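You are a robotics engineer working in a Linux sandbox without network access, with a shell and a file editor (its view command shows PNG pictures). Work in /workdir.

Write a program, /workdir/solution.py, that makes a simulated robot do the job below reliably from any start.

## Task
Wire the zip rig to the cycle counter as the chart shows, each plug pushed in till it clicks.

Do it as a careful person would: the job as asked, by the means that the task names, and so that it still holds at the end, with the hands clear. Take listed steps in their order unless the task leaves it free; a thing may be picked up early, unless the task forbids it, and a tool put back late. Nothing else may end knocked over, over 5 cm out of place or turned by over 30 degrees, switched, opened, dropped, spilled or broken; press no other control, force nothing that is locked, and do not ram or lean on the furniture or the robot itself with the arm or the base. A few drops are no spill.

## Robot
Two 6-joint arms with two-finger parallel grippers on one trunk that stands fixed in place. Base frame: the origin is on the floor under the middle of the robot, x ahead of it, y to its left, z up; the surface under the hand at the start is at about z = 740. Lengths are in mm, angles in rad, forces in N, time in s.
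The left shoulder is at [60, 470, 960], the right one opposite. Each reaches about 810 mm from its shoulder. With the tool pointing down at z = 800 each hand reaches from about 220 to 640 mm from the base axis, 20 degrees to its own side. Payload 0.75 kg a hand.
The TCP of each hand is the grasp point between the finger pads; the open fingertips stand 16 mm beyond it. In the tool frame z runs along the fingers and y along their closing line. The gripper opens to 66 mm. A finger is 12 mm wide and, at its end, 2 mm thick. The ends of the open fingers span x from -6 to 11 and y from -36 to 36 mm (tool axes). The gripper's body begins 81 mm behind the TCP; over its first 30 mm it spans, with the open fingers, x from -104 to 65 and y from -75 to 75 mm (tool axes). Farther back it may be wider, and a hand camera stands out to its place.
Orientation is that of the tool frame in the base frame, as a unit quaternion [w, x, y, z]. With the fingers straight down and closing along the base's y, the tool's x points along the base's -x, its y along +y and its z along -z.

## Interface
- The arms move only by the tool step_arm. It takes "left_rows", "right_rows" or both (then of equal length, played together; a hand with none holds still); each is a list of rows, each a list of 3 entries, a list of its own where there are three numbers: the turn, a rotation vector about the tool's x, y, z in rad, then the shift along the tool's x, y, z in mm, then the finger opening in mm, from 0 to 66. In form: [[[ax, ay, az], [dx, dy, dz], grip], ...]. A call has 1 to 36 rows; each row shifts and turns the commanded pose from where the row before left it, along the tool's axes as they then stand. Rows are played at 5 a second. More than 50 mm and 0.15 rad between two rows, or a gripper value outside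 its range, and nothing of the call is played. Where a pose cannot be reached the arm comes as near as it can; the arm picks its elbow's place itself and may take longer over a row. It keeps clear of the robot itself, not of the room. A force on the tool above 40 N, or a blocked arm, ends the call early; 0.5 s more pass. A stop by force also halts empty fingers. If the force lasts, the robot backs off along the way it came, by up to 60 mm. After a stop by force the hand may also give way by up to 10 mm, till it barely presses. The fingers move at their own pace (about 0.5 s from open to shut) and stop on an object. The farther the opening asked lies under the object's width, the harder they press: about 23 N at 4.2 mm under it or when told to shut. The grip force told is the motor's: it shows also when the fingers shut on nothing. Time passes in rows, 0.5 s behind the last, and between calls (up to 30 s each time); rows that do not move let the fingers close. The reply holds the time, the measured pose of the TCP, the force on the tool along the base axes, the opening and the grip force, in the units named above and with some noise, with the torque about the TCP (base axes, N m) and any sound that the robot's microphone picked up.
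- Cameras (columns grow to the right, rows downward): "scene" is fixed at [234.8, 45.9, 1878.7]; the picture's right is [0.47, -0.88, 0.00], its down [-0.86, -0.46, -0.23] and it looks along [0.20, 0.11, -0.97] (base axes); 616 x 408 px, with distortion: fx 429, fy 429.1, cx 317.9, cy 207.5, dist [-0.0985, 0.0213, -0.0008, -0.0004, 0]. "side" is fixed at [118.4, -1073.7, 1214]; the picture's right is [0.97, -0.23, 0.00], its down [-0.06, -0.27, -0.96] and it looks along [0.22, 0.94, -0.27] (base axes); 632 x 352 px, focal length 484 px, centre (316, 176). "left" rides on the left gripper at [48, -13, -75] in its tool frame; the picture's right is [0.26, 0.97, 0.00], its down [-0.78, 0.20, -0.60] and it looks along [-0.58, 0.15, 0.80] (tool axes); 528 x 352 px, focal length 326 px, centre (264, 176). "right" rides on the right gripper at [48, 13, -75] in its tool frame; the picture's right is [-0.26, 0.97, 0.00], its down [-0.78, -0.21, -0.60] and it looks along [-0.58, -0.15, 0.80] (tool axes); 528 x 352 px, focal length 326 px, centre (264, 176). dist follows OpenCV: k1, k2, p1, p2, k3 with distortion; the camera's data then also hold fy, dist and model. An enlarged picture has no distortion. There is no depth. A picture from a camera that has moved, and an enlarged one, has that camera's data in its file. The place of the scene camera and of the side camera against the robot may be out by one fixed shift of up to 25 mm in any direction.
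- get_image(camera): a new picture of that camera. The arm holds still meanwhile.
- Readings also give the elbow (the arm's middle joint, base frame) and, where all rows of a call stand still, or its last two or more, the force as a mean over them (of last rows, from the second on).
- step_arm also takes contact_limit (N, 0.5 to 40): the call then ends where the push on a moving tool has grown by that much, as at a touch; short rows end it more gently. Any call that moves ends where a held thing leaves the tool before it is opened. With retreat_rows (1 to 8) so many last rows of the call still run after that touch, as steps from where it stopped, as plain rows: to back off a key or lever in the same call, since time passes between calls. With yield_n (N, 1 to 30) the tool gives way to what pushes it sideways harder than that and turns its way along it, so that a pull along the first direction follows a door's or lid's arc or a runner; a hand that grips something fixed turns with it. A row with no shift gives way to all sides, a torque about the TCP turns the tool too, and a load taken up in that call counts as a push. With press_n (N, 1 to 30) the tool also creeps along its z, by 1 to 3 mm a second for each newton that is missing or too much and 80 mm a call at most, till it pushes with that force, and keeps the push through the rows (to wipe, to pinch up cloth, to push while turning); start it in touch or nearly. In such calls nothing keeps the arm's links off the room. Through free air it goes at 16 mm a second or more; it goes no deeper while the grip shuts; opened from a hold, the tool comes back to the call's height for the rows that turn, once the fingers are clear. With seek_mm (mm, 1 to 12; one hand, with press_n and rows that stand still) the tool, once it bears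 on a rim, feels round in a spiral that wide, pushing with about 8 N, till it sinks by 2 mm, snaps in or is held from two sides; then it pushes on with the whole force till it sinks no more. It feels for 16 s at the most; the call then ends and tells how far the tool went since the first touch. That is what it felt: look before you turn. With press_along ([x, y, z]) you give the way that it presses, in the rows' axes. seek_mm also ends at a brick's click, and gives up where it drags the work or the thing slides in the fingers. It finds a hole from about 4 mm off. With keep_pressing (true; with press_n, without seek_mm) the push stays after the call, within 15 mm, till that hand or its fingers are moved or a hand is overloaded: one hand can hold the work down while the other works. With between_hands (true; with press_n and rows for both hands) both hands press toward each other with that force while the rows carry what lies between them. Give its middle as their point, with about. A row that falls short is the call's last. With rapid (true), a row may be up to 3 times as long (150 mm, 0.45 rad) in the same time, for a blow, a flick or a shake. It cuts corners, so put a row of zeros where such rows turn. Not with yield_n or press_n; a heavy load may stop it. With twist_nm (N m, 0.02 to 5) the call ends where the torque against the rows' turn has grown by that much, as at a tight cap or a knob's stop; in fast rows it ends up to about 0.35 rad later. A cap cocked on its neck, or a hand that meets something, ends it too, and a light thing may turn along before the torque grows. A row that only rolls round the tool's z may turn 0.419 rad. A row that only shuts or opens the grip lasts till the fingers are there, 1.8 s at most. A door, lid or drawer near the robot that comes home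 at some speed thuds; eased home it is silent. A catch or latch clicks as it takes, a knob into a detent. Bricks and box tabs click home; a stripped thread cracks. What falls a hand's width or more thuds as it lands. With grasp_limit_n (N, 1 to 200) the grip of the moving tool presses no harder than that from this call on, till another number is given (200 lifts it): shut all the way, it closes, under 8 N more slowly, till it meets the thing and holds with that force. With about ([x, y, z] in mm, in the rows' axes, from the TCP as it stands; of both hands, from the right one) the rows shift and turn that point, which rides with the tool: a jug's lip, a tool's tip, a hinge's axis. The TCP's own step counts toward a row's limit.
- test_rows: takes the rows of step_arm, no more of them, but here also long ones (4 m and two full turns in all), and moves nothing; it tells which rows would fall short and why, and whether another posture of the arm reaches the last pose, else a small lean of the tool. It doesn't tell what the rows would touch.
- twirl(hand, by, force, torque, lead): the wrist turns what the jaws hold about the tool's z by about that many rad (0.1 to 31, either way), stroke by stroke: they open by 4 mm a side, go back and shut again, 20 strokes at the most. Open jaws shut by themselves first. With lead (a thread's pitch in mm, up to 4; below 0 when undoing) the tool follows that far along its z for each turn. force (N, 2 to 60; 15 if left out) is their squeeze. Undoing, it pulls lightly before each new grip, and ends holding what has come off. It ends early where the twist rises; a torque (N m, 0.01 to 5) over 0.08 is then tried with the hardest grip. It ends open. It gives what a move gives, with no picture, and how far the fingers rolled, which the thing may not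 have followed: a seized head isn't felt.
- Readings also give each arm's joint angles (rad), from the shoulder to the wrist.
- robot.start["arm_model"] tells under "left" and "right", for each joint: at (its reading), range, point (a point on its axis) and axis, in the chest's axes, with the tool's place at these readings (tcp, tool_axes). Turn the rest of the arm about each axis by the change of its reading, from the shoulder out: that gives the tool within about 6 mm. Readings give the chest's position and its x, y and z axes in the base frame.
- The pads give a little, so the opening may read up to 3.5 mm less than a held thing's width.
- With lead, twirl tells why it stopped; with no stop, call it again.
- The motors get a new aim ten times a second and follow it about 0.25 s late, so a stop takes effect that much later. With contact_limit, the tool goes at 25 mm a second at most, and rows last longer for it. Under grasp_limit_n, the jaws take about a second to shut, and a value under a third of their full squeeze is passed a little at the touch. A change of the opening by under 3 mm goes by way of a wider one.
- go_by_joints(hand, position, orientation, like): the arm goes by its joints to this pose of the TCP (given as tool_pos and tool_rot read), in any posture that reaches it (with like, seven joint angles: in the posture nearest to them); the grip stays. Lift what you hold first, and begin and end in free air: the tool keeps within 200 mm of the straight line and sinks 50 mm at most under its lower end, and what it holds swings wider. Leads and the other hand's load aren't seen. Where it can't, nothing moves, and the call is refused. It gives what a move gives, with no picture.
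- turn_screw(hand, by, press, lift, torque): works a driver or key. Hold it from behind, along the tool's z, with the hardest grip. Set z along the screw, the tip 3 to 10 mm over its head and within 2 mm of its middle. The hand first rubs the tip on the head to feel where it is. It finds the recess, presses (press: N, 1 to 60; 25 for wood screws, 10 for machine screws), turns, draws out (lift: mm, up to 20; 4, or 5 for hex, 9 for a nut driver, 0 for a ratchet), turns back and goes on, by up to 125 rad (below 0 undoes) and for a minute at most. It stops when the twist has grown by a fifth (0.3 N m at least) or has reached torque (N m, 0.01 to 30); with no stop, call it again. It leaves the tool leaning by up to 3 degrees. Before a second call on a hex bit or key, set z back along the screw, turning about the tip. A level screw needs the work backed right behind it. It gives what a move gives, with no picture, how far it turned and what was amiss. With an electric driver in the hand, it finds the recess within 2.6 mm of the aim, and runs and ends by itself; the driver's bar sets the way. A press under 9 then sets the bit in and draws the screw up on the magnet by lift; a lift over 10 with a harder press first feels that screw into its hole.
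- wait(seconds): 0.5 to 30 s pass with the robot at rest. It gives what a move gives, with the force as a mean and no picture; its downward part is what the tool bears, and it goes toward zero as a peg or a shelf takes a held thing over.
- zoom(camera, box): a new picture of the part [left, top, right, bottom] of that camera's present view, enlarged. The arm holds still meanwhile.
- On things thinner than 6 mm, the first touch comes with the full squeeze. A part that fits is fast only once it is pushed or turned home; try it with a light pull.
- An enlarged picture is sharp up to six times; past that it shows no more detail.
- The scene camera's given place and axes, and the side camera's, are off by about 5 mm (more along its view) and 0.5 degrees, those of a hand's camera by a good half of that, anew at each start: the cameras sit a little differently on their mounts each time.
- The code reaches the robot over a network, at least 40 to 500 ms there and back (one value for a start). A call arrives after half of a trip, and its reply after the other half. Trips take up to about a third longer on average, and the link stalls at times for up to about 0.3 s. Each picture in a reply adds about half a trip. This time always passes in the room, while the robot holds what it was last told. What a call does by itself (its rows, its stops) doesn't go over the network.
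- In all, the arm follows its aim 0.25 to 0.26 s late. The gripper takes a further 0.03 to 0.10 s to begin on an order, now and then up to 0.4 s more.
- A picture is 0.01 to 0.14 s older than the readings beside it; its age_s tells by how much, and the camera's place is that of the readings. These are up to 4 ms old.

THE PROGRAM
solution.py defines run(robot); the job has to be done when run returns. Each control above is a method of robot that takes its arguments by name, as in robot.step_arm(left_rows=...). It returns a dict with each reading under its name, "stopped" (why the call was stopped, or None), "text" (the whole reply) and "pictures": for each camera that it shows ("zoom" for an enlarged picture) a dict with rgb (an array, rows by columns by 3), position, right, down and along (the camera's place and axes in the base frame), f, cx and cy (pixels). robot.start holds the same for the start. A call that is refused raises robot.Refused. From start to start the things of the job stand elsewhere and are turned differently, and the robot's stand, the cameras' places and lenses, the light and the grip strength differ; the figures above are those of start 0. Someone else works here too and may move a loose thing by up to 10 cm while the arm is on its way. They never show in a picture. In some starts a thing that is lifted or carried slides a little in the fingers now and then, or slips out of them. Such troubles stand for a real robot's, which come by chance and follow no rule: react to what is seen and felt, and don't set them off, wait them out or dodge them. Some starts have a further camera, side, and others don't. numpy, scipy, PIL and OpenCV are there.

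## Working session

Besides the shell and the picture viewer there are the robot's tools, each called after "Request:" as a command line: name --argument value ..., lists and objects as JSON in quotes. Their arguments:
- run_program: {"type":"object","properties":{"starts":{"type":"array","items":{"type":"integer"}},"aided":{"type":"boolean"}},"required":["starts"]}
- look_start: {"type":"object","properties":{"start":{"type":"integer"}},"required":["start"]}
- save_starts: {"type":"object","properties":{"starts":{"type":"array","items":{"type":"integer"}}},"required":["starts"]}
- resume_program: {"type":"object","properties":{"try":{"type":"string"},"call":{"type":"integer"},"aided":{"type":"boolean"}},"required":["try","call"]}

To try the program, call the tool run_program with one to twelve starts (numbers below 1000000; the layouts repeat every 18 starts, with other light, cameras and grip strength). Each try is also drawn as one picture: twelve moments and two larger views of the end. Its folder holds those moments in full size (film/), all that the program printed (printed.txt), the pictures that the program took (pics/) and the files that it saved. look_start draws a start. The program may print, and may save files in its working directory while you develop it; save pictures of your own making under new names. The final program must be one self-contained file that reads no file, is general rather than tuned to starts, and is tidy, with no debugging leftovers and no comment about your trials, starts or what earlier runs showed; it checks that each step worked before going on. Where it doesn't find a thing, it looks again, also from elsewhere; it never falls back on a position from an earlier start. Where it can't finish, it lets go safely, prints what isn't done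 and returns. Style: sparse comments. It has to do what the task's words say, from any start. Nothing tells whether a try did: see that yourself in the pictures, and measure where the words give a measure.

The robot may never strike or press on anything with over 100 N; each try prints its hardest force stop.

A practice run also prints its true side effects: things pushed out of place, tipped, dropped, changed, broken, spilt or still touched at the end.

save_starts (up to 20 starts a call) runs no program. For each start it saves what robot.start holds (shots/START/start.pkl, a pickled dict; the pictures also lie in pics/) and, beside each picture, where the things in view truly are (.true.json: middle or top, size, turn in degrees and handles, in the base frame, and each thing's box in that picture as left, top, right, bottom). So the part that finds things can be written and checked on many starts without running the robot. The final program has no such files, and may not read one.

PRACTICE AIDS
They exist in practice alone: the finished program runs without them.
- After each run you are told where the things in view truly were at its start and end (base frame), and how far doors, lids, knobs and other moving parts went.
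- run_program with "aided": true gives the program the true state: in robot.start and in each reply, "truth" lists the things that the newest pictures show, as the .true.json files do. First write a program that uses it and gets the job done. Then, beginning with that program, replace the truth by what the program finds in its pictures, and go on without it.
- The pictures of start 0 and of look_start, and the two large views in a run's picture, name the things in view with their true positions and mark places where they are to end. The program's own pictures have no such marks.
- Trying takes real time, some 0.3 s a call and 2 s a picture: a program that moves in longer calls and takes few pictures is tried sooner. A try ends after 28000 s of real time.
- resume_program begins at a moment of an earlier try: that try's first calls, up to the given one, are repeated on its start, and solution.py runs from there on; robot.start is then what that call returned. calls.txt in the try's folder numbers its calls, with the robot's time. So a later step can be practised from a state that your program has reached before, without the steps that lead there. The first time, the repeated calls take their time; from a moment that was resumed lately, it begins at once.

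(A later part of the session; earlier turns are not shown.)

```bash
cd /workdir; cat src/e_chart.py src/g_room.py; cat mk.sh w/brief.sh; sh mk.sh; python3 -c "import solution" ; rm -f log.txt
```

```text
def face_on(view, origin, axes, across, low, high):
    """The picture of a plane as if seen squarely and upright, with two pixels to the millimetre."""
    ys, zs = np.meshgrid(np.arange(across, -across, -0.5), np.arange(high, low, -0.5))
    pixels = view.project(origin + np.dstack([0 * ys, ys, zs]) @ axes.T)
    return sample(np.float32(view.rgb), pixels) * in_picture(view, pixels)[..., None]


def lettering(picture):
    """Pale writing on a dark ground, brought to one size, as a vector for comparing."""
    grey = picture.min(axis=2)
    dark, pale = np.percentile(grey, [25, 97])
    ink = np.float32(ramp((grey - dark) / (pale - dark + 1), 0.3, 0.8)) + 1e-6
    m = cv2.moments(ink)
    xs, ys = (m[mean] / m["m00"] + np.sqrt(m[spread] / m["m00"]) * np.linspace(-2, 2, n)
              for mean, spread, n in (("m10", "mu20", 80), ("m01", "mu02", 20)))
    word = cv2.GaussianBlur(sample(ink, np.dstack(np.meshgrid(xs, ys))), (0, 0), 1)
    word -= word.mean(axis=1, keepdims=True)
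    return word.ravel() / (np.linalg.norm(word) + 1e-6)


def socket_labels(survey):
    """What is written over each socket, as seen in all its sightings."""
    return unit(np.array([np.mean([lettering(face_on(view, mouth, panel.axes, PITCH / 2, 12, 36))
                                   for view, seen, _ in survey.sightings if seen is panel], axis=0)
                          for panel in survey.panels for mouth in panel.sockets]))


TAGS = [(x, 20 + 69 * row, width, 54) for x, width in ((20, 97), (520, 210)) for row in range(5)]


def find_table(sheet):
    """The part of the sheet with the chart's ten dark tags, drawn so that they lie at TAGS; or None."""
    form = np.ones((370, 750), np.float32)
    for x, y, w, h in TAGS:
        form[y + 6:y + h - 6, 255:400] = 0.5
        form[y:y + h, x:x + w] = 0
    value = sheet.max(axis=2)
    value /= cv2.blur(cv2.dilate(value, np.ones((75, 75))), (75, 75)) + 20
    value = cv2.morphologyEx(value, cv2.MORPH_OPEN, np.ones((3, 35)))  # wipes the lettering
    finds = []
    for scale in 1.03 ** np.arange(-7, 6):
        scores = cv2.matchTemplate(value, cv2.resize(form, None, fx=scale, fy=scale), cv2.TM_CCOEFF_NORMED)
        _, score, _, (x, y) = cv2.minMaxLoc(scores)
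        finds.append((score, [[scale, 0, x], [0, scale, y], [0, 0, 1]]))
    try:
        score, warp = cv2.findTransformECC(form, value, np.float32(max(finds)[1]), cv2.MOTION_HOMOGRAPHY,
                                           (cv2.TERM_CRITERIA_COUNT, 30, 0), None, 9)
    except cv2.error:
        return None
    find_table.last = max(finds), score  # DBG
    return cv2.warpPerspective(sheet, warp, form.shape[::-1], flags=cv2.WARP_INVERSE_MAP | cv2.INTER_LINEAR)


def line_colour(table, row):
    """The colour of the line that joins a row's two tags, judged against the paper beside it."""
    (x, y, w, h), end = TAGS[row], TAGS[row + 5][0]
    ink, paper = (np.median(table[y + drop, x + w:end], axis=0) for drop in (h // 2, h + 4))
    hue, saturation, _ = cv2.cvtColor(np.float32([[ink / (paper + 1)]]), cv2.COLOR_RGB2HSV)[0, 0]
    if saturation < 0.25:
        return "white"
    return min((c for c in HUES if HUES[c]), key=lambda c: abs((hue - HUES[c][0] + 180) % 360 - 180))


def read_chart(view, panels, labels):
    """The colour of the lead for each socket, from matching the chart's tags to the sockets' labels; or None."""
    foot = (panels[0].middle + panels[1].middle) / 2 + 130 * panels[0].axes[:, 0]
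    table = find_table(face_on(view, foot, panels[0].axes @ turn(0.14 * Y), 330, 0, 380))
    if table is None:
        return None
    colours = [line_colour(table, row) for row in range(5)]
    match = labels @ np.transpose([lettering(table[y + 5:y + h - 5, x + 7:x + w - 7]) for x, y, w, h in TAGS])
    best = match.argmax(axis=1)
    second, first = np.sort(match, axis=1)[:, -2:].T
    read_chart.last = table, colours, match  # DBG
    sound = len(set(colours)) == 5 and len(set(best)) == 10 and len(set(best[:5] // 5)) == 1
    return [colours[tag % 5] for tag in best] if sound and first.min() > 0.6 and (first - second).min() > 0.1 else None


@dataclass(eq=False)
class Socket:
    panel: Panel
    index: int
    side: int
    colour: str
    seated: bool = False
    doubtful: bool = False
    roll: float = 0.0
    push: "Push" = None
    tries: int = 0
    failures: list = field(default_factory=list)

    @property
    def mouth(self):
        return self.panel.sockets[self.index]

    @property
    def axis(self):
        return self.panel.axes[:, 0]

    def plug_at(self, depth, roll=0.0):
        """A plug in line with the socket, its pin so deep in it."""
        return Plug(self.colour, self.mouth + (depth - TIP) * self.axis, self.panel.axes @ turn(X * np.radians(roll)))

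    def depth(self, plug):
        return (plug.centre - self.mouth) @ self.axis + TIP

    def winding(self, plug):
        """How far a plug must turn to point into the socket without looping its lead, which trails inward."""
        return self.side * ((self.side * plug.yaw + 135) % 360 - 135)

    def find_plug(self, view):
        """The plug that sticks in the socket, or None."""
        mask, spread = likeness(view, self.colour), np.array([6, 1.5, 1.5, 0.3, 0.05, 0.05])
        fits = [fit_plug(view, mask, self.plug_at(depth, self.roll + roll), spread, (5, 3, 2, 1, 0.6))
                for depth in (30, 22, 14) for roll in (0, 45)]
        note("   in socket", self.colour, ["%.2f/%.1f" % (f.score, self.depth(f)) for f in fits])  # DBG
        fits = [fit for fit in fits if fit.score > 0.55 and self.depth(fit) > 10 and fit.axes[:, 0] @ self.axis > 0.99
                and np.linalg.norm(np.cross(fit.centre - self.mouth, self.axis)) < 4.5]
        return max(fits, key=lambda fit: fit.score, default=None)


@dataclass(frozen=True)
class Part:
    """A place along a plug to take it by: how thick it is there, and how wide the fingers open for it."""

    at: float
    width: float
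    opening: float

    @property
    def flanks(self):
        """The table beside it that the closing fingers sweep."""
        ys = np.arange(max(self.width / 2, 5.5), self.opening / 2 + 3)
        return patch(self.at + np.arange(-9, 10, 2), np.r_[ys, -ys])


BY_BODY, BY_BOOT, BY_PIN = Part(0, BODY_WIDTH, 23), Part(-29, 6, 12.5), Part(32, 2 * PIN_RADIUS, 12.5)


def block(*spans):
    return list(itertools.product(*(np.linspace(low, high, 2 + int((high - low) / 35)) for low, high in spans)))


HAND = np.array(block((-28, 28), (-75, 75), (-110, -75)) + block((35, 66), (-25, 25), (-105, -68))
                + block((-104, -55), (-35, 35), (-135, -85)) + block((-35, 35), (-35, 35), (-230, -110)))
STAND_FRONT, STAND_TOP = 178.0, 839.0


def fingers(opening):
    return np.array([[x, sign * (opening / 2 + y), 16 - 58 * t] for t in np.linspace(0, 1, 7) for sign in (-1, 1)
                     for x in (-6 - 24 * t, 8 + 22 * t) for y in (0, 2 + 26 * t)])


def gap_to_stand(arm, p, R, opening):
    """How far the hand, where the robot reckons it to be, stays off the robot's own stand."""
    q = arm.ik(p, R)
    p, R, _ = arm.fk(q + arm.sag(q))
    x, _, z = (p + np.r_[HAND, fingers(opening)] @ R.T).T
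    return np.maximum(x - STAND_FRONT, 2 * (z - STAND_TOP)).min()


def tool_pose(plug, hold):
    """Where the tool is when the plug, held like this, lies there. A hold is a plug in the tool's frame."""
    R = plug.axes @ hold.axes.T
    return plug.centre - R @ hold.centre, R


def hold_for(colour, tilt=30, lean=0, part=BY_BODY, yaw=0):
    """The hold that a plug on the table gets from fingers whose tips just clear the table."""
    R = attitude(yaw, tilt, lean)
    along = (BODY_WIDTH / 2 - 1 + (fingers(part.width) @ R[2]).min() - R[2, 0]) / R[2, 2]
    return Plug(colour, np.array([1, 0, along]) - part.at * R[0], R.T)


def squared(hold):
    """The pads turn a plug till its sides lie flat on them."""
    along = unit(hold.axes[:, 0] * [1, 0, 1])
    return Plug(hold.colour, hold.centre, np.column_stack([along, Y, np.cross(along, Y)]))


def in_room(hold, p, R):
    return Plug(hold.colour, p + R @ hold.centre, R @ hold.axes, hold.score)


def in_tool(plug, p, R):
    return Plug(plug.colour, R.T @ (plug.centre - p), R.T @ plug.axes, plug.score)


def levelled(plug):
    return Plug(plug.colour, np.r_[plug.centre[:2], np.clip(plug.centre[2], REST_Z, REST_Z + 8)], heading(plug.yaw))


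class Room:
    """What is known of the table: the boxes, their sockets, the loose plugs and the bare places."""

    CELLS = np.dstack([*np.mgrid[190:650:2, -700:700:2], np.full((230, 700), TABLE + 3)])

    def __init__(self, panels):
        self.panels, self.sockets, self.loose = panels, [], []
        self.clutter = np.ones(self.CELLS.shape[:2])
        self.others = {colour: np.zeros_like(self.clutter) for colour in HUES}

    def clearance(self, p, R, opening, hold=None):
        """The least gap between the hand, with what it holds, and anything that stands on the table."""
        body = p + HAND @ R.T
        points = [body, p + fingers(opening) @ R.T]
        if hold:
            points.append(p + (hold.centre + np.outer([-20, 0, 15, 30, TIP], hold.axes[:, 0])) @ R.T)
        points = np.concatenate(points)
        gaps = [body[:, 2].min() - TABLE - 12] + [-panel.depth(points).max() for panel in self.panels]
        gaps += [panel.x + 105 - points[:, 0].max() for panel in self.panels]
        for socket in self.sockets:
            if socket.seated:
                gaps.append((abs(points - socket.mouth + 30 * socket.axis) - [30, 7, 7]).max(axis=1).min())
        return min(gaps)

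    def open_sockets(self, colour=None):
        return [s for s in self.sockets if not s.seated and colour in (None, s.colour)]

    def plugs(self, colour):
        return [plug for plug in self.loose if plug.colour == colour]

    def forget(self, plug):
        self.loose = [p for p in self.loose if p.colour != plug.colour or np.linalg.norm(p.centre - plug.centre) > 30]

    def note(self, view, least):
        lit, masks = np.float32(view.rgb.max(axis=2) > 55), {colour: likeness(view, colour) for colour in HUES}
        middle = patch(range(-12, 13, 3), (-5, 0, 5))
        for colour in {socket.colour for socket in self.open_sockets()}:
            for plug in self.plugs(colour):
                if (seen_share(view, lit, plug, middle).min() > 0.5
                        and seen_share(view, masks[colour], plug, middle).mean() < 0.45):
                    self.forget(plug)
            for plug in find_plugs(view, colour, self.panels, least):
                if all(plug.score > p.score - 0.15 for p in self.plugs(colour) if np.linalg.norm(p.centre - plug.centre) < 8):
                    self.forget(plug)
                    self.loose.append(plug)
        pixels = view.project(self.CELLS)
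        shown = in_picture(view, pixels) & (sample(cv2.erode(lit, np.ones((5, 5))), pixels) > 0.9)
        self.clutter[shown] = 1 - sample(bare_table(view), pixels)[shown]
        for colour, layer in self.others.items():
            layer[shown] = sample(other_leads(masks, colour), pixels)[shown]

    def share(self, layer, plug, points):
        """How much of a layer of the map lies at these points round a plug."""
        cells = (plug.centre + points @ plug.axes.T - self.CELLS[0, 0]).reshape(-1, 3)[:, :2] / 2
        return map_coordinates(layer, cells.T, order=1).mean()

    def crowding(self, plug, part):
        """How much of other leads lies where the fingers would land on it or take it along."""
        flanks = plug.centre + part.flanks @ plug.axes.T
        plug_beside = any((abs((flanks - other.centre) @ other.axes) < [18, 10, 20]).all(axis=2).any()
                          for other in self.loose if other.colour != plug.colour)
        return max(0, self.share(self.others[plug.colour], plug, part.flanks) - 0.03) + 0.08 * plug_beside

    def overlaid(self, plug):
        """Whether another lead lies across the plug's front half, so that it would be lifted along."""
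        return all(self.share(self.others[plug.colour], plug, patch(range(10, 52, 2), (y,))) > 0.06 for y in (-11, 11))
cd /workdir; cat src/[a-j]_*.py src/x_dbg.py > solution.py; python3 -m py_compile solution.py
grep -v "  aim\|ready\|in socket\|>> heard: snap\( | stops.*\)\?$\|>> stops so far\|\] gap\|\] down\|\] roll\|\] width\|covered 0.0" "$1/log.txt" | sed 's/np.float64//g' | cut -c1-${2:-170}
```

Request:
run_program --starts '[102,107,113,118,111,122,116,100,132,125]' --aided true

```text
start 102: the program ran to its end; ended at 678 s after 517 calls; force stops 0; side effects: none; picture: runs/031_start102/film.png
truly, at the start (base frame, mm): red lead middle [395.0, -57.0, 744.0]; red plug middle [336.0, 262.0, 747.0], turned -3.0 degrees; red plug middle [461.0, -375.0, 747.0], turned -178.0 degrees; yellow lead middle [285.0, 171.0, 743.0]; yellow plug middle [317.0, 503.0, 747.0], turned -5.0 degrees; yellow plug middle [255.0, -160.0, 747.0], turned 175.0 degrees; green lead middle [441.0, 1.0, 746.0]; green plug middle [303.0, 296.0, 751.0], turned 36.0 degrees; green plug middle [511.0, -323.0, 747.0], turned -169.0 degrees; white lead middle [401.0, 137.0, 743.0]; white plug middle [397.0, 470.0, 747.0], turned 3.0 degrees; white plug middle [376.0, -194.0, 747.0], turned 171.0 degrees; orange lead middle [434.0, 53.0, 743.0]; orange plug middle [447.0, 385.0, 747.0], turned -3.0 degrees; orange plug middle [410.0, -278.0, 747.0], turned 169.0 degrees
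truly, at the end (base frame, mm): red lead middle [385.0, 126.0, 757.0]; red plug middle [517.0, 325.0, 780.0], turned -89.0 degrees; red plug middle [517.0, -75.0, 780.0], turned -90.0 degrees; yellow lead middle [349.0, 148.0, 757.0]; yellow plug middle [517.0, 280.0, 780.0], turned -90.0 degrees; yellow plug middle [517.0, 15.0, 780.0], turned -90.0 degrees; green lead middle [401.0, 27.0, 755.0]; green plug middle [517.0, 235.0, 780.0], turned -90.0 degrees; green plug middle [517.0, -165.0, 780.0], turned -90.0 degrees; white lead middle [351.0, 99.0, 755.0]; white plug middle [517.0, 190.0, 780.0], turned -90.0 degrees; white plug middle [517.0, -30.0, 780.0], turned -90.0 degrees; orange lead middle [371.0, 50.0, 756.0]; orange plug middle [517.0, 145.0, 780.0], turned -90.0 degrees; orange plug middle [517.0, -120.0, 780.0], turned -90.0 degrees
[410] green plug: it isn't where it was seen
[517] All ten plugs are home.
[517] seated [True, True, True, True, True, True, True, True, True, True] cpu 26.094198422

start 107: the program ran to its end; ended at 973 s after 613 calls; force stops 0; side effects: none; picture: runs/031_start107/film.png
truly, at the start (base frame, mm): red lead middle [329.0, 188.0, 743.0]; red plug middle [334.0, 521.0, 747.0], turned -1.0 degrees; red plug middle [325.0, -144.0, 747.0], turned -178.0 degrees; yellow lead middle [219.0, 162.0, 743.0]; yellow plug middle [233.0, 494.0, 747.0], turned -2.0 degrees; yellow plug middle [206.0, -171.0, 747.0], turned 178.0 degrees; green lead middle [369.0, 56.0, 743.0]; green plug middle [404.0, 379.0, 747.0], turned 4.0 degrees; green plug middle [337.0, -269.0, 747.0], turned -177.0 degrees; white lead middle [380.0, 267.0, 744.0]; white plug middle [388.0, 600.0, 747.0], turned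 -2.0 degrees; white plug middle [381.0, -66.0, 747.0], turned 179.0 degrees; orange lead middle [486.0, 139.0, 743.0]; orange plug middle [496.0, 472.0, 747.0], turned -2.0 degrees; orange plug middle [477.0, -194.0, 747.0], turned 178.0 degrees
truly, at the end (base frame, mm): red lead middle [371.0, 221.0, 754.0]; red plug middle [517.0, 425.0, 780.0], turned -90.0 degrees; red plug middle [517.0, 25.0, 780.0], turned -90.0 degrees; yellow lead middle [349.0, 248.0, 756.0]; yellow plug middle [517.0, 380.0, 780.0], turned -90.0 degrees; yellow plug middle [517.0, 115.0, 780.0], turned -90.0 degrees; green lead middle [371.0, 133.0, 755.0]; green plug middle [517.0, 335.0, 780.0], turned -90.0 degrees; green plug middle [517.0, -65.0, 780.0], turned -91.0 degrees; white lead middle [348.0, 183.0, 757.0]; white plug middle [517.0, 290.0, 780.0], turned -90.0 degrees; white plug middle [517.0, 70.0, 780.0], turned -90.0 degrees; orange lead middle [413.0, 183.0, 761.0]; orange plug middle [517.0, 245.0, 780.0], turned -90.0 degrees; orange plug middle [517.0, -20.0, 780.0], turned 87.0 degrees
[282] yellow plug: the fingers didn't get down beside it
[381] orange plug: the fingers didn't get down beside it
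[613] All ten plugs are home.
[613] seated [True, True, True, True, True, True, True, True, True, True] cpu 28.118675834

start 113: the program ran to its end; ended at 769 s after 503 calls; force stops 0; side effects: none; picture: runs/031_start113/film.png
truly, at the start (base frame, mm): red lead middle [338.0, 122.0, 743.0]; red plug middle [325.0, 455.0, 747.0], turned 2.0 degrees; red plug middle [352.0, -210.0, 747.0], turned -178.0 degrees; yellow lead middle [221.0, 46.0, 743.0]; yellow plug middle [242.0, 378.0, 747.0], turned -3.0 degrees; yellow plug middle [201.0, -286.0, 747.0], turned 176.0 degrees; green lead middle [371.0, 119.0, 745.0]; green plug middle [371.0, 448.0, 747.0], turned 1.0 degrees; green plug middle [423.0, -204.0, 747.0], turned -172.0 degrees; white lead middle [397.0, -40.0, 743.0]; white plug middle [462.0, 286.0, 747.0], turned -12.0 degrees; white plug middle [339.0, -368.0, 747.0], turned 170.0 degrees; orange lead middle [468.0, 44.0, 743.0]; orange plug middle [439.0, 376.0, 747.0], turned 5.0 degrees; orange plug middle [497.0, -288.0, 747.0], turned -175.0 degrees
truly, at the end (base frame, mm): red lead middle [369.0, 124.0, 757.0]; red plug middle [517.0, 325.0, 780.0], turned -90.0 degrees; red plug middle [517.0, -75.0, 780.0], turned -90.0 degrees; yellow lead middle [351.0, 138.0, 757.0]; yellow plug middle [517.0, 280.0, 780.0], turned -90.0 degrees; yellow plug middle [517.0, 15.0, 780.0], turned -90.0 degrees; green lead middle [377.0, 46.0, 754.0]; green plug middle [517.0, 235.0, 780.0], turned -90.0 degrees; green plug middle [517.0, -165.0, 780.0], turned -90.0 degrees; white lead middle [401.0, 34.0, 754.0]; white plug middle [517.0, 190.0, 780.0], turned -90.0 degrees; white plug middle [517.0, -30.0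, 780.0], turned -90.0 degrees; orange lead middle [438.0, 30.0, 755.0]; orange plug middle [517.0, 145.0, 780.0], turned -90.0 degrees; orange plug middle [517.0, -120.0, 780.0], turned -91.0 degrees
[503] All ten plugs are home.
[503] seated [True, True, True, True, True, True, True, True, True, True] cpu 26.119695681

start 118: the program ran to its end; ended at 770 s after 526 calls; force stops 0; side effects: none; picture: runs/031_start118/film.png
truly, at the start (base frame, mm): red lead middle [347.0, 175.0, 743.0]; red plug middle [351.0, 508.0, 747.0], turned -1.0 degrees; red plug middle [341.0, -158.0, 747.0], turned 179.0 degrees; yellow lead middle [237.0, 220.0, 743.0]; yellow plug middle [255.0, 552.0, 747.0], turned -3.0 degrees; yellow plug middle [220.0, -113.0, 747.0], turned 177.0 degrees; green lead middle [332.0, 20.0, 749.0]; green plug middle [288.0, 332.0, 749.0], turned 32.0 degrees; green plug middle [276.0, -295.0, 747.0], turned 152.0 degrees; white lead middle [310.0, 166.0, 744.0]; white plug middle [312.0, 497.0, 747.0], turned 0.0 degrees; white plug middle [281.0, -161.0, 747.0], turned 161.0 degrees; orange lead middle [432.0, 132.0, 743.0]; orange plug middle [428.0, 465.0, 747.0], turned 1.0 degrees; orange plug middle [436.0, -201.0, 747.0], turned -179.0 degrees
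truly, at the end (base frame, mm): red lead middle [372.0, 163.0, 755.0]; red plug middle [517.0, 375.0, 780.0], turned -89.0 degrees; red plug middle [517.0, -25.0, 780.0], turned -90.0 degrees; yellow lead middle [349.0, 204.0, 758.0]; yellow plug middle [517.0, 330.0, 780.0], turned -90.0 degrees; yellow plug middle [517.0, 65.0, 780.0], turned -90.0 degrees; green lead middle [384.0, 102.0, 762.0]; green plug middle [517.0, 285.0, 780.0], turned -90.0 degrees; green plug middle [517.0, -115.0, 780.0], turned -90.0 degrees; white lead middle [349.0, 157.0, 756.0]; white plug middle [517.0, 240.0, 780.0], turned -90.0 degrees; white plug middle [517.0, 20.0, 780.0], turned -90.0 degrees; orange lead middle [368.0, 87.0, 755.0]; orange plug middle [517.0, 195.0, 780.0], turned -90.0 degrees; orange plug middle [517.0, -70.0, 780.0], turned -90.0 degrees
[526] All ten plugs are home.
[526] seated [True, True, True, True, True, True, True, True, True, True] cpu 24.422748001

start 111: the program ran to its end; ended at 695 s after 517 calls; force stops 0; side effects: none; picture: runs/031_start111/film.png
truly, at the start (base frame, mm): red lead middle [341.0, 213.0, 743.0]; red plug middle [345.0, 546.0, 747.0], turned -1.0 degrees; red plug middle [336.0, -120.0, 747.0], turned 179.0 degrees; yellow lead middle [244.0, 58.0, 743.0]; yellow plug middle [277.0, 390.0, 747.0], turned -7.0 degrees; yellow plug middle [215.0, -274.0, 747.0], turned 173.0 degrees; green lead middle [361.0, 100.0, 743.0]; green plug middle [389.0, 431.0, 747.0], turned -5.0 degrees; green plug middle [333.0, -232.0, 747.0], turned 175.0 degrees; white lead middle [239.0, 189.0, 743.0]; white plug middle [266.0, 521.0, 747.0], turned -5.0 degrees; white plug middle [211.0, -143.0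, 747.0], turned 176.0 degrees; orange lead middle [499.0, 77.0, 743.0]; orange plug middle [458.0, 408.0, 747.0], turned 7.0 degrees; orange plug middle [541.0, -253.0, 747.0], turned -173.0 degrees
truly, at the end (base frame, mm): red lead middle [370.0, 220.0, 756.0]; red plug middle [517.0, 425.0, 780.0], turned -90.0 degrees; red plug middle [516.0, 25.0, 780.0], turned -90.0 degrees; yellow lead middle [351.0, 235.0, 757.0]; yellow plug middle [517.0, 380.0, 780.0], turned -91.0 degrees; yellow plug middle [517.0, 115.0, 780.0], turned -90.0 degrees; green lead middle [380.0, 123.0, 754.0]; green plug middle [517.0, 335.0, 780.0], turned -91.0 degrees; green plug middle [517.0, -65.0, 780.0], turned -90.0 degrees; white lead middle [346.0, 181.0, 757.0]; white plug middle [517.0, 290.0, 780.0], turned -90.0 degrees; white plug middle [517.0, 70.0, 780.0], turned -90.0 degrees; orange lead middle [362.0, 157.0, 756.0]; orange plug middle [517.0, 245.0, 780.0], turned -90.0 degrees; orange plug middle [517.0, -20.0, 780.0], turned -90.0 degrees
[517] All ten plugs are home.
[517] seated [True, True, True, True, True, True, True, True, True, True] cpu 25.538268087

start 122: the program ran to its end; ended at 668 s after 498 calls; force stops 0; side effects: none; picture: runs/031_start122/film.png
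truly, at the start (base frame, mm): red lead middle [280.0, 23.0, 745.0]; red plug middle [299.0, 345.0, 747.0], turned -17.0 degrees; red plug middle [301.0, -303.0, 747.0], turned 175.0 degrees; yellow lead middle [247.0, 98.0, 743.0]; yellow plug middle [256.0, 431.0, 747.0], turned -2.0 degrees; yellow plug middle [239.0, -235.0, 747.0], turned 178.0 degrees; green lead middle [436.0, 232.0, 743.0]; green plug middle [420.0, 563.0, 747.0], turned 5.0 degrees; green plug middle [464.0, -99.0, 747.0], turned -176.0 degrees; white lead middle [314.0, 141.0, 743.0]; white plug middle [321.0, 472.0, 747.0], turned -1.0 degrees; white plug middle [258.0, -183.0, 747.0], turned 164.0 degrees; orange lead middle [442.0, 58.0, 744.0]; orange plug middle [458.0, 390.0, 747.0], turned -2.0 degrees; orange plug middle [431.0, -275.0, 747.0], turned 178.0 degrees
truly, at the end (base frame, mm): red lead middle [368.0, 172.0, 760.0]; red plug middle [517.0, 375.0, 780.0], turned -90.0 degrees; red plug middle [517.0, -25.0, 780.0], turned -90.0 degrees; yellow lead middle [360.0, 214.0, 755.0]; yellow plug middle [517.0, 330.0, 780.0], turned -90.0 degrees; yellow plug middle [517.0, 65.0, 780.0], turned -90.0 degrees; green lead middle [371.0, 89.0, 754.0]; green plug middle [517.0, 285.0, 780.0], turned -90.0 degrees; green plug middle [517.0, -115.0, 780.0], turned -90.0 degrees; white lead middle [346.0, 135.0, 756.0]; white plug middle [517.0, 240.0, 780.0], turned -90.0 degrees; white plug middle [517.0, 20.0, 780.0], turned -90.0 degrees; orange lead middle [352.0, 67.0, 755.0]; orange plug middle [517.0, 195.0, 780.0], turned -90.0 degrees; orange plug middle [517.0, -70.0, 780.0], turned -90.0 degrees
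[498] All ten plugs are home.
[498] seated [True, True, True, True, True, True, True, True, True, True] cpu 23.453350071

start 116: the program ran to its end; ended at 763 s after 566 calls; force stops 0; side effects: none; picture: runs/031_start116/film.png
truly, at the start (base frame, mm): red lead middle [408.0, 0.0, 743.0]; red plug middle [345.0, 322.0, 747.0], turned 7.0 degrees; red plug middle [473.0, -321.0, 747.0], turned -179.0 degrees; yellow lead middle [264.0, -17.0, 743.0]; yellow plug middle [227.0, 314.0, 747.0], turned 7.0 degrees; yellow plug middle [303.0, -348.0, 747.0], turned -173.0 degrees; green lead middle [502.0, 34.0, 743.0]; green plug middle [488.0, 366.0, 747.0], turned 2.0 degrees; green plug middle [515.0, -299.0, 747.0], turned -178.0 degrees; white lead middle [290.0, 146.0, 743.0]; white plug middle [279.0, 479.0, 747.0], turned 2.0 degrees; white plug middle [301.0, -187.0, 747.0], turned -178.0 degrees; orange lead middle [403.0, 114.0, 744.0]; orange plug middle [380.0, 445.0, 747.0], turned 5.0 degrees; orange plug middle [442.0, -215.0, 747.0], turned -167.0 degrees
truly, at the end (base frame, mm): red lead middle [371.0, 118.0, 756.0]; red plug middle [517.0, 325.0, 780.0], turned -90.0 degrees; red plug middle [517.0, -75.0, 780.0], turned -90.0 degrees; yellow lead middle [349.0, 148.0, 757.0]; yellow plug middle [517.0, 280.0, 780.0], turned -90.0 degrees; yellow plug middle [517.0, 15.0, 780.0], turned -90.0 degrees; green lead middle [371.0, 31.0, 756.0]; green plug middle [517.0, 235.0, 780.0], turned -90.0 degrees; green plug middle [517.0, -165.0, 780.0], turned -90.0 degrees; white lead middle [346.0, 83.0, 756.0]; white plug middle [517.0, 190.0, 780.0], turned -90.0 degrees; white plug middle [517.0, -30.0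, 780.0], turned -90.0 degrees; orange lead middle [358.0, 37.0, 756.0]; orange plug middle [517.0, 145.0, 780.0], turned -90.0 degrees; orange plug middle [517.0, -120.0, 780.0], turned -90.0 degrees
[566] All ten plugs are home.
[566] seated [True, True, True, True, True, True, True, True, True, True] cpu 26.118705336

start 100: the program ran to its end; ended at 671 s after 508 calls; force stops 1, the hardest at 40 N; side effects: none; picture: runs/031_start100/film.png
truly, at the start (base frame, mm): red lead middle [347.0, 175.0, 743.0]; red plug middle [351.0, 508.0, 747.0], turned -1.0 degrees; red plug middle [341.0, -158.0, 747.0], turned 179.0 degrees; yellow lead middle [237.0, 220.0, 743.0]; yellow plug middle [255.0, 552.0, 747.0], turned -3.0 degrees; yellow plug middle [220.0, -113.0, 747.0], turned 177.0 degrees; green lead middle [332.0, 20.0, 749.0]; green plug middle [288.0, 332.0, 749.0], turned 32.0 degrees; green plug middle [276.0, -295.0, 747.0], turned 152.0 degrees; white lead middle [310.0, 166.0, 744.0]; white plug middle [312.0, 497.0, 747.0], turned 0.0 degrees; white plug middle [281.0, -161.0, 747.0], turned 161.0 degrees; orange lead middle [432.0, 132.0, 743.0]; orange plug middle [428.0, 465.0, 747.0], turned 1.0 degrees; orange plug middle [436.0, -201.0, 747.0], turned -179.0 degrees
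truly, at the end (base frame, mm): red lead middle [373.0, 174.0, 753.0]; red plug middle [517.0, 375.0, 780.0], turned -89.0 degrees; red plug middle [517.0, -25.0, 780.0], turned -90.0 degrees; yellow lead middle [350.0, 211.0, 757.0]; yellow plug middle [517.0, 330.0, 780.0], turned -90.0 degrees; yellow plug middle [517.0, 65.0, 780.0], turned -90.0 degrees; green lead middle [382.0, 103.0, 760.0]; green plug middle [517.0, 285.0, 780.0], turned -89.0 degrees; green plug middle [517.0, -115.0, 780.0], turned -90.0 degrees; white lead middle [352.0, 162.0, 755.0]; white plug middle [516.0, 240.0, 780.0], turned -90.0 degrees; white plug middle [517.0, 20.0, 780.0], turned -90.0 degrees; orange lead middle [376.0, 121.0, 754.0]; orange plug middle [517.0, 195.0, 780.0], turned -90.0 degrees; orange plug middle [517.0, -70.0, 780.0], turned -90.0 degrees
[246] red plug: stopped in row 2 (right hand): the force on the tool passed its limit at 40 N (the readings are from
[508] All ten plugs are home.
[508] seated [True, True, True, True, True, True, True, True, True, True] cpu 23.83330558

start 132: the program ran to its end; ended at 724 s after 501 calls; force stops 0; side effects: none; picture: runs/031_start132/film.png
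truly, at the start (base frame, mm): red lead middle [387.0, 199.0, 744.0]; red plug middle [374.0, 530.0, 747.0], turned 2.0 degrees; red plug middle [397.0, -133.0, 747.0], turned -174.0 degrees; yellow lead middle [330.0, 87.0, 743.0]; yellow plug middle [318.0, 420.0, 747.0], turned 2.0 degrees; yellow plug middle [344.0, -245.0, 747.0], turned -177.0 degrees; green lead middle [523.0, 126.0, 743.0]; green plug middle [518.0, 459.0, 747.0], turned 1.0 degrees; green plug middle [528.0, -207.0, 747.0], turned -179.0 degrees; white lead middle [345.0, 205.0, 743.0]; white plug middle [343.0, 538.0, 747.0], turned 0.0 degrees; white plug middle [366.0, -127.0, 747.0], turned -172.0 degrees; orange lead middle [398.0, 89.0, 743.0]; orange plug middle [364.0, 416.0, 747.0], turned -4.0 degrees; orange plug middle [420.0, -238.0, 747.0], turned 173.0 degrees
truly, at the end (base frame, mm): red lead middle [422.0, 216.0, 756.0]; red plug middle [567.0, 425.0, 780.0], turned -90.0 degrees; red plug middle [566.0, 25.0, 780.0], turned -90.0 degrees; yellow lead middle [399.0, 249.0, 757.0]; yellow plug middle [567.0, 380.0, 780.0], turned -90.0 degrees; yellow plug middle [566.0, 115.0, 780.0], turned -90.0 degrees; green lead middle [422.0, 140.0, 755.0]; green plug middle [566.0, 335.0, 780.0], turned -90.0 degrees; green plug middle [567.0, -65.0, 780.0], turned -90.0 degrees; white lead middle [395.0, 184.0, 756.0]; white plug middle [567.0, 290.0, 780.0], turned -90.0 degrees; white plug middle [567.0, 70.0, 780.0], turned -90.0 degrees; orange lead middle [403.0, 122.0, 756.0]; orange plug middle [567.0, 245.0, 780.0], turned -90.0 degrees; orange plug middle [567.0, -20.0, 780.0], turned -90.0 degrees
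[501] All ten plugs are home.
[501] seated [True, True, True, True, True, True, True, True, True, True] cpu 23.645548829

start 125: the program ran to its end; ended at 853 s after 543 calls; force stops 0; side effects: none; picture: runs/031_start125/film.png
truly, at the start (base frame, mm): red lead middle [329.0, 188.0, 743.0]; red plug middle [334.0, 521.0, 747.0], turned -1.0 degrees; red plug middle [325.0, -144.0, 747.0], turned -178.0 degrees; yellow lead middle [219.0, 162.0, 743.0]; yellow plug middle [233.0, 494.0, 747.0], turned -2.0 degrees; yellow plug middle [206.0, -171.0, 747.0], turned 178.0 degrees; green lead middle [369.0, 56.0, 743.0]; green plug middle [404.0, 379.0, 747.0], turned 4.0 degrees; green plug middle [337.0, -269.0, 747.0], turned -177.0 degrees; white lead middle [380.0, 267.0, 744.0]; white plug middle [388.0, 600.0, 747.0], turned -2.0 degrees; white plug middle [381.0, -66.0, 747.0], turned 179.0 degrees; orange lead middle [486.0, 139.0, 743.0]; orange plug middle [496.0, 472.0, 747.0], turned -2.0 degrees; orange plug middle [477.0, -194.0, 747.0], turned 178.0 degrees
truly, at the end (base frame, mm): red lead middle [370.0, 218.0, 755.0]; red plug middle [517.0, 425.0, 780.0], turned -90.0 degrees; red plug middle [517.0, 25.0, 780.0], turned -90.0 degrees; yellow lead middle [350.0, 234.0, 758.0]; yellow plug middle [517.0, 380.0, 780.0], turned -90.0 degrees; yellow plug middle [517.0, 115.0, 780.0], turned -90.0 degrees; green lead middle [376.0, 121.0, 754.0]; green plug middle [517.0, 335.0, 780.0], turned -90.0 degrees; green plug middle [517.0, -65.0, 780.0], turned -91.0 degrees; white lead middle [347.0, 165.0, 756.0]; white plug middle [517.0, 290.0, 780.0], turned -90.0 degrees; white plug middle [517.0, 70.0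, 780.0], turned -90.0 degrees; orange lead middle [361.0, 155.0, 758.0]; orange plug middle [517.0, 245.0, 780.0], turned -90.0 degrees; orange plug middle [517.0, -20.0, 780.0], turned -90.0 degrees
[543] All ten plugs are home.
[543] seated [True, True, True, True, True, True, True, True, True, True] cpu 26.41973769
```

```bash
cd /workdir; cp -r src dev/src031; python3 w/ps.py '031*' | tail -30; sh w/brief.sh runs/031_start107 | head -150
```

```text
left 68 fmax [ 0  0  0 12 17 18 12  4  4  1] Fmax [21. 27. 32. 37.] rim [42  5 15  3  1  1  0  0  0  1] stops 0 nosnap 1
right 34 fmax [ 0  0  0  8 13  9  3  1] Fmax [24. 29. 33. 40.] rim [23  2  7  1  1] stops 1 nosnap 1
031_start100 152 left white 514.6 241.8 roll 0.0 [30.0, 0.0] fmax 10.0 F 28 rim 4   0.79 [-1.0, -1.2] [-0.5, 0.7, -0.3]
031_start100 194 right white 518.3 21.3 roll 10.0 [30.0, 0.0] fmax 8.0 F 33 rim 0   0.92 [0.2, 0.2] [0.7, -0.2, -0.8]
031_start100 232 right red 519.1 -23.7 roll 0.0 [30.0, 0.0] fmax 10.0 F 40 rim 0 stop  0.72 [0.3, -0.4] [-0.1, -0.1, -2.0]
031_start100 274 left yellow 517.4 66.3 roll 0.0 [22.0, -15.0] fmax 6.0 F 31 rim 3   0.9 [0.6, -2.5] [0.6, 2.1, -1.8]
031_start100 313 right orange 519.9 -68.7 roll 0.0 [30.0, 0.0] fmax 10.0 F 34 rim 2   0.98 [0.3, -0.1] [0.9, -0.0, -0.7]
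031_start100 352 right green 520.8 -113.7 roll 0.0 [30.0, 0.0] fmax 6.0 F 32 rim 0   0.97 [0.0, -0.5] [-0.3, -0.0, -0.6]
031_start100 428 left red 512.7 376.7 roll 10.0 [22.0, 0.0] fmax 14.0 F 31 rim 1   0.96 [0.6, -1.9] [0.2, 0.1, 0.0]
031_start107 534 left orange 513.1 -22.3 roll -10.0 [30.0, 0.0] fmax 6.0 F 34 rim 2   0.96 [-0.2, -0.1] [0.6, 0.5, -1.0]
031_start111 162 right orange 521.6 -29.1 roll 0.0 [30.0, 0.0] fmax 6.0 F 29 rim 3   0.83 [-0.7, -0.6] [1.5, -1.1, -0.1]
031_start113 162 right orange 525.4 -119.2 roll 0.0 [22.0, 0.0] fmax 10.0 F 32 rim 0   0.99 [-0.3, -0.6] [-0.2, -0.7, 0.1]
031_start116 141 left green 522.5 239.3 roll 0.0 [30.0, 0.0] fmax 16.0 F 34 rim 3   1.0 [-0.1, -1.2] [0.4, 1.6, -0.5]
031_start116 256 right white 524.5 -25.6 roll 0.0 [30.0, 0.0] fmax 8.0 F 32 rim 2   0.89 [-0.0, -0.7] [0.2, -0.2, 0.1]
031_start116 315 right orange 525.2 -115.6 roll 0.0 [30.0, 0.0] fmax 12.0 F 33 rim 2   0.94 [-0.4, -0.5] [1.0, 0.3, -0.3]
031_start116 431 left red 521.8 329.3 roll 0.0 [22.0, 0.0] fmax 18.0 F 37 rim 0   0.99 [-0.3, -1.5] [-0.0, 0.5, -0.0]
031_start116 480 left yellow 522.2 284.3 roll 0.0 [22.0, 15.0] fmax 12.0 F 17 rim 9  NOSNAP 0.93 [-0.0, -0.9] [0.7, -0.6, 0.7]
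031_start116 536 right yellow 524.2 19.4 roll 10.0 [30.0, 0.0] fmax 8.0 F 31 rim 0   1.0 [0.4, -0.4] [-0.4, -0.1, -0.7]
031_start118 191 right white 520.9 21.0 roll 18.0 [22.0, 0.0] fmax 14.0 F 38 rim 0   0.92 [-0.2, 0.1] [-0.5, -0.1, 0.0]
031_start118 253 right red 521.6 -24.0 roll 0.0 [30.0, 0.0] fmax 12.0 F 27 rim 0  NOSNAP 0.66 [-0.2, -0.1] [1.6, 1.1, 0.8]
031_start118 308 left yellow 520.3 66.0 roll 0.0 [22.0, -15.0] fmax 8.0 F 34 rim 5   0.95 [0.9, -0.9] [1.5, 0.4, 1.7]
031_start122 393 left green 524.5 285.2 roll 0.0 [30.0, 0.0] fmax 16.0 F 34 rim 0   0.93 [0.2, -0.1] [0.4, 1.3, -0.2]
031_start125 287 left orange 513.4 -21.2 roll -10.0 [30.0, 0.0] fmax 8.0 F 33 rim 0   0.91 [0.0, -0.1] [0.7, 0.7, -0.5]
031_start125 381 right green 513.3 -66.2 roll 0.0 [30.0, 0.0] fmax 8.0 F 33 rim 2   0.93 [-1.9, -1.8] [0.7, -0.9, 0.1]
031_start132 195 left white 577.1 282.6 roll 0.0 [30.0, 0.0] fmax 16.0 F 30 rim 3   0.79 [0.2, 0.1] [0.4, 0.4, 0.3]
031_start132 392 left red 572.7 17.8 roll 0.0 [38.0, 0.0] fmax 10.0 F 34 rim 2   0.83 [0.2, -0.0] [0.6, 0.0, -0.9]
031_start132 436 right green 571.4 -72.2 roll 0.0 [22.0, 0.0] fmax 10.0 F 33 rim 4   0.93 [-0.5, -0.8] [0.8, 0.5, 0.6]
[1] swing right [ 0. -0. -0. -0.  0.  0.] None 3.1
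[2] swing left [ 0. -0. -0. -0.  0.  0.] None 4.8
[35] sightings left 3 8
[38] swing left [ 0. -0.  0. -0. -0.  0.] None 63.0
[63] sightings right 0 8
[66] chart right 0 20 True ['red', 'yellow', 'green', 'white', 'orange', 'yellow', 'white', 'red', 'orange', 'green']
[82] swing right [-0. -0. -0.  0.  0. -0.] None 139.4
[97] [('red', [313.0, -135.0, 747.0], -87, (0.98)), ('white', [370.0, -56.0, 747.0], -91, (1.0)), ('yellow', [194.0, -161.0, 747.0], -94, (0.98)), ('orange', [464.0, -186
[97] == 4 orange [486.4 459.3 746.6] 89 [513.3 242.9 780. ]
[103] grip left 0 [ 10. -18.] False 12.27 clutter 0.0 False
[104] pre 1.0 [487.7 460.8 747.6] [0.3 0.8 0.8] 0.46
[108] spot [399. 730. 747.] 75.0
[112] laid [-0.2 -0.3  1.6] 13.1 [-5.1 -3.7 11.1]
[114] == 4 orange [399. 730. 747.] 75 [513.3 242.9 780. ]
[121] grip left 0 [30.  0.] True 0.85 clutter 0.0 False
[122] pre 1.0 [400.3 732.5 746.9] [ 1.3  2.5 -0.1] 1.01
[130] hold 0.97 [ 1.1 -0.4 -0. ] [0.  0.6 0.7] ring [ 0.  -0.2 -0.4]
[150] == 2 green [395.8 366.8 746.8] 94 [514.  332.9 780. ]
[157] grip left 0 [22.  0.] True 0.96 clutter 0.0 True
[158] pre 0.99 [397.1 368.3 746.9] [0.5 1.4 0.1] 1.22
[163] slide
[168] hold 0.98 [-0.1 -0.5 -1.8] [0.  0.2 0.2] ring [ 0.   0.1 -0.8]
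[190] == 0 red [327.  510.  746.7] 88 [514.8 422.9 780. ]
[197] grip left 0 [22.  0.] True 1.33 clutter 0.0 False
[198] pre 1.0 [326.5 511.6 746. ] [-0.1  1.7 -0.6] 0.67
[206] hold 0.89 [ 1.  -0.5 -0.8] [-0.  -0.1  1.8] ring [ 0.   0.5 -0.9]
[230] == 2 red [ 313.5 -134.9  746.7] -87 [513.4  22.7 780. ]
[233] swing left [-0. -0. -0.  0.  0.  0.] None 367.4
[237] swing right [ 0. -0. -0. -0.  0.  0.] None 373.8
[240] grip left 0 [30.  0.] True 1.66 clutter 0.0 False
[241] pre 0.99 [ 313.8 -120.8  745.9] [ 0.7 -3.8 -0.7] -1.47
[250] hold 0.91 [-0.3 -0.3 -0.8] [ 0.  -2.4 -0.5] ring [ 0.   0.1 -0.4]
[269] == 0 yellow [ 194.9 -161.4  746.6] -92 [513.9 112.7 780. ]
[272] swing left [ 0. -0.  0.  0.  0.  0.] None 426.1
[276] swing right [ 0. -0. -0. -0.  0.  0.] None 432.0
[279] grip left 0 [ 30. -15.] True 12.75 clutter 0.0 False
[280] pre 0.99 [ 195.3 -163.7  747.2] [ 0.4 -2.5  0.5] 0.48
[282] !! yellow plug: the fingers didn't get down beside it
[287] == 3 white [380.4 587.7 746.8] 87 [513.7 287.9 780. ]
[293] grip left 0 [30.  0.] True 0.69 clutter 0.0 False
[294] pre 1.0 [380.  588.8 747.6] [0.3 0.2 0.8] 1.28
[301] hold 0.75 [ 1.6 -0.6 -0.5] [ 0.  -0.4 -0.3] ring [ 0.  -0.3 -0.3]
[327] == 1 white [367.9 -55.4 746.9] -83 [513.7  67.7 780. ]
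[330] swing left [-0. -0. -0. -0.  0.  0.] None 520.0
[334] swing right [ 0. -0. -0. -0.  0.  0.] None 528.0
[337] grip left 0 [30.  0.] True 1.48 clutter 0.0 False
[338] pre 0.94 [ 375.1 -115.1  748. ] [ 0.9 -1.9  1.3] -0.32
[347] hold 0.8 [-1.2 -0.4 -2.5] [0.  0.3 0.2] ring [ 0.   0.1 -0.7]
[367] == 3 orange [425.7  51.6 746.7] -109 [513.1 -22.3 780. ]
[370] swing left [ 0. -0.  0.  0. -0. -0.] None 582.2
[374] swing right [-0. -0. -0.  0.  0. -0.] None 589.5
[377] grip left 0 [38. 15.] True 5.95 clutter 0.0 False
[378] pre 1.0 [426.1  49.8 747.1] [-1.1 -2.5  0.5] 2.46
[381] !! orange plug: the fingers didn't get down beside it
[386] == 4 green [ 327.7 -233.7  746.7] -93 [512.8 -67.3 780. ]
[387] swing left [ 0. -0. -0. -0. -0.  0.] None 617.0
[393] grip right 0 [30.  0.] True 1.5 clutter 0.0 False
[394] pre 1.0 [ 325.6 -238.8  745.2] [-1.  -3.  -1.7] -0.39
[402] hold 0.98 [-1.3 -0.8 -1.5] [-0.   0.2 -0.2] ring [-0.  -0.7 -1.3]
[421] == 0 yellow [ 194.  -161.7  746.5] -93 [513.9 112.7 780. ]
[428] grip right -29 [  0. -18.] False 13.6 clutter 0.0 False
[430] pre 0.64 [ 193.9 -161.6  747.4] [-1.  -0.2  0.7] 0.28
[434] slide
[436] spot [ 285.  -161.4  747. ] -75.0
[440] laid [-0.9 -0.3  1.5] 4.7 [0.7 0.7 3.3]
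[442] == 0 yellow [ 285.  -161.4  747. ] -75 [513.9 112.7 780. ]
[447] swing right [ 0. -0. -0.  0.  0. -0.] None 713.2
[450] grip left 0 [30.  0.] True 1.32 clutter 0.0 False
[451] pre 0.85 [ 283.6 -162.3  748.4] [ 0.2 -0.7  1.8] -0.53
[455] slide
[460] hold 1.0 [-0.7 -0.5 -1.3] [0.  0.4 1.2] ring [ 0.   0.3 -0.8]
[482] == 3 orange [416.5  54.5 746.7] -117 [513.1 -22.3 780. ]
[485] swing left [ 0. -0.  0.  0. -0. -0.] None 769.2
[489] swing right [ 0. -0. -0. -0.  0.  0.] None 776.5
[492] grip left -29 [0. 0.] False 10.0 clutter 0.0 False
[494] pre 0.86 [415.8  55.2 747.5] [-1.1 -0.3  0.9] 1.63
[498] slide
[499] back 25
[501] spot [297.   -4.6 747. ] -75.0
[506] laid [-0.2 -1.4  2.7] 2.7 [ 1.7 -1.5  3.4]
[508] == 3 orange [297.   -4.6 747. ] -75 [513.1 -22.3 780. ]
[511] swing left [ 0. -0.  0.  0. -0. -0.] None 814.3
[515] swing right [ 0. -0. -0.  0.  0. -0.] None 821.2
[518] grip left 0 [30.  0.] True 2.89 clutter 0.0 False
[519] pre 1.0 [287.7 -11.9 746.6] [-0.4 -3.8 -0.1] 0.49
[524] slide
[529] hold 0.96 [-2.9  1.  -2.4] [-0.   2.7 -0.1] ring [ 0.  -0.2 -0.1]
[550] == 1 yellow [225.2 484.  746.8] 87 [514.4 377.9 780. ]
[557] grip left 0 [-10.  15.] False 11.67 clutter 0.0 False
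[558] pre 0.73 [222.7 525.3 746.4] [ 0.1  0.8 -0.2] 1.73
[562] spot [321.  524.5 747. ] 66.59
[566] laid [0.4 0.2 1.8] 13.2 [0.5 0.3 3.2]
[568] == 1 yellow [321.  524.5 747. ] 67 [514.4 377.9 780. ]
[575] grip left 0 [22.  8.] True 3.03 clutter 0.0 False
[576] pre 1.0 [321.  526.  746.9] [0.2 0.6 0.2] 1.02
[583] hold 1.0 [-1.2 -0.4  0.2] [0.  0.5 1.5] ring [ 0.   0.2 -1. ]
[609] swing left [ 0. -0.  0. -0. -0. -0.] None 965.1
[613] swing right [ 0. -0.  0. -0. -0. -0.] None 972.6
[613] !! All ten plugs are home.
[613] !! seated [True, True, True, True, True, True, True, True, True, True] cpu 28.12
```

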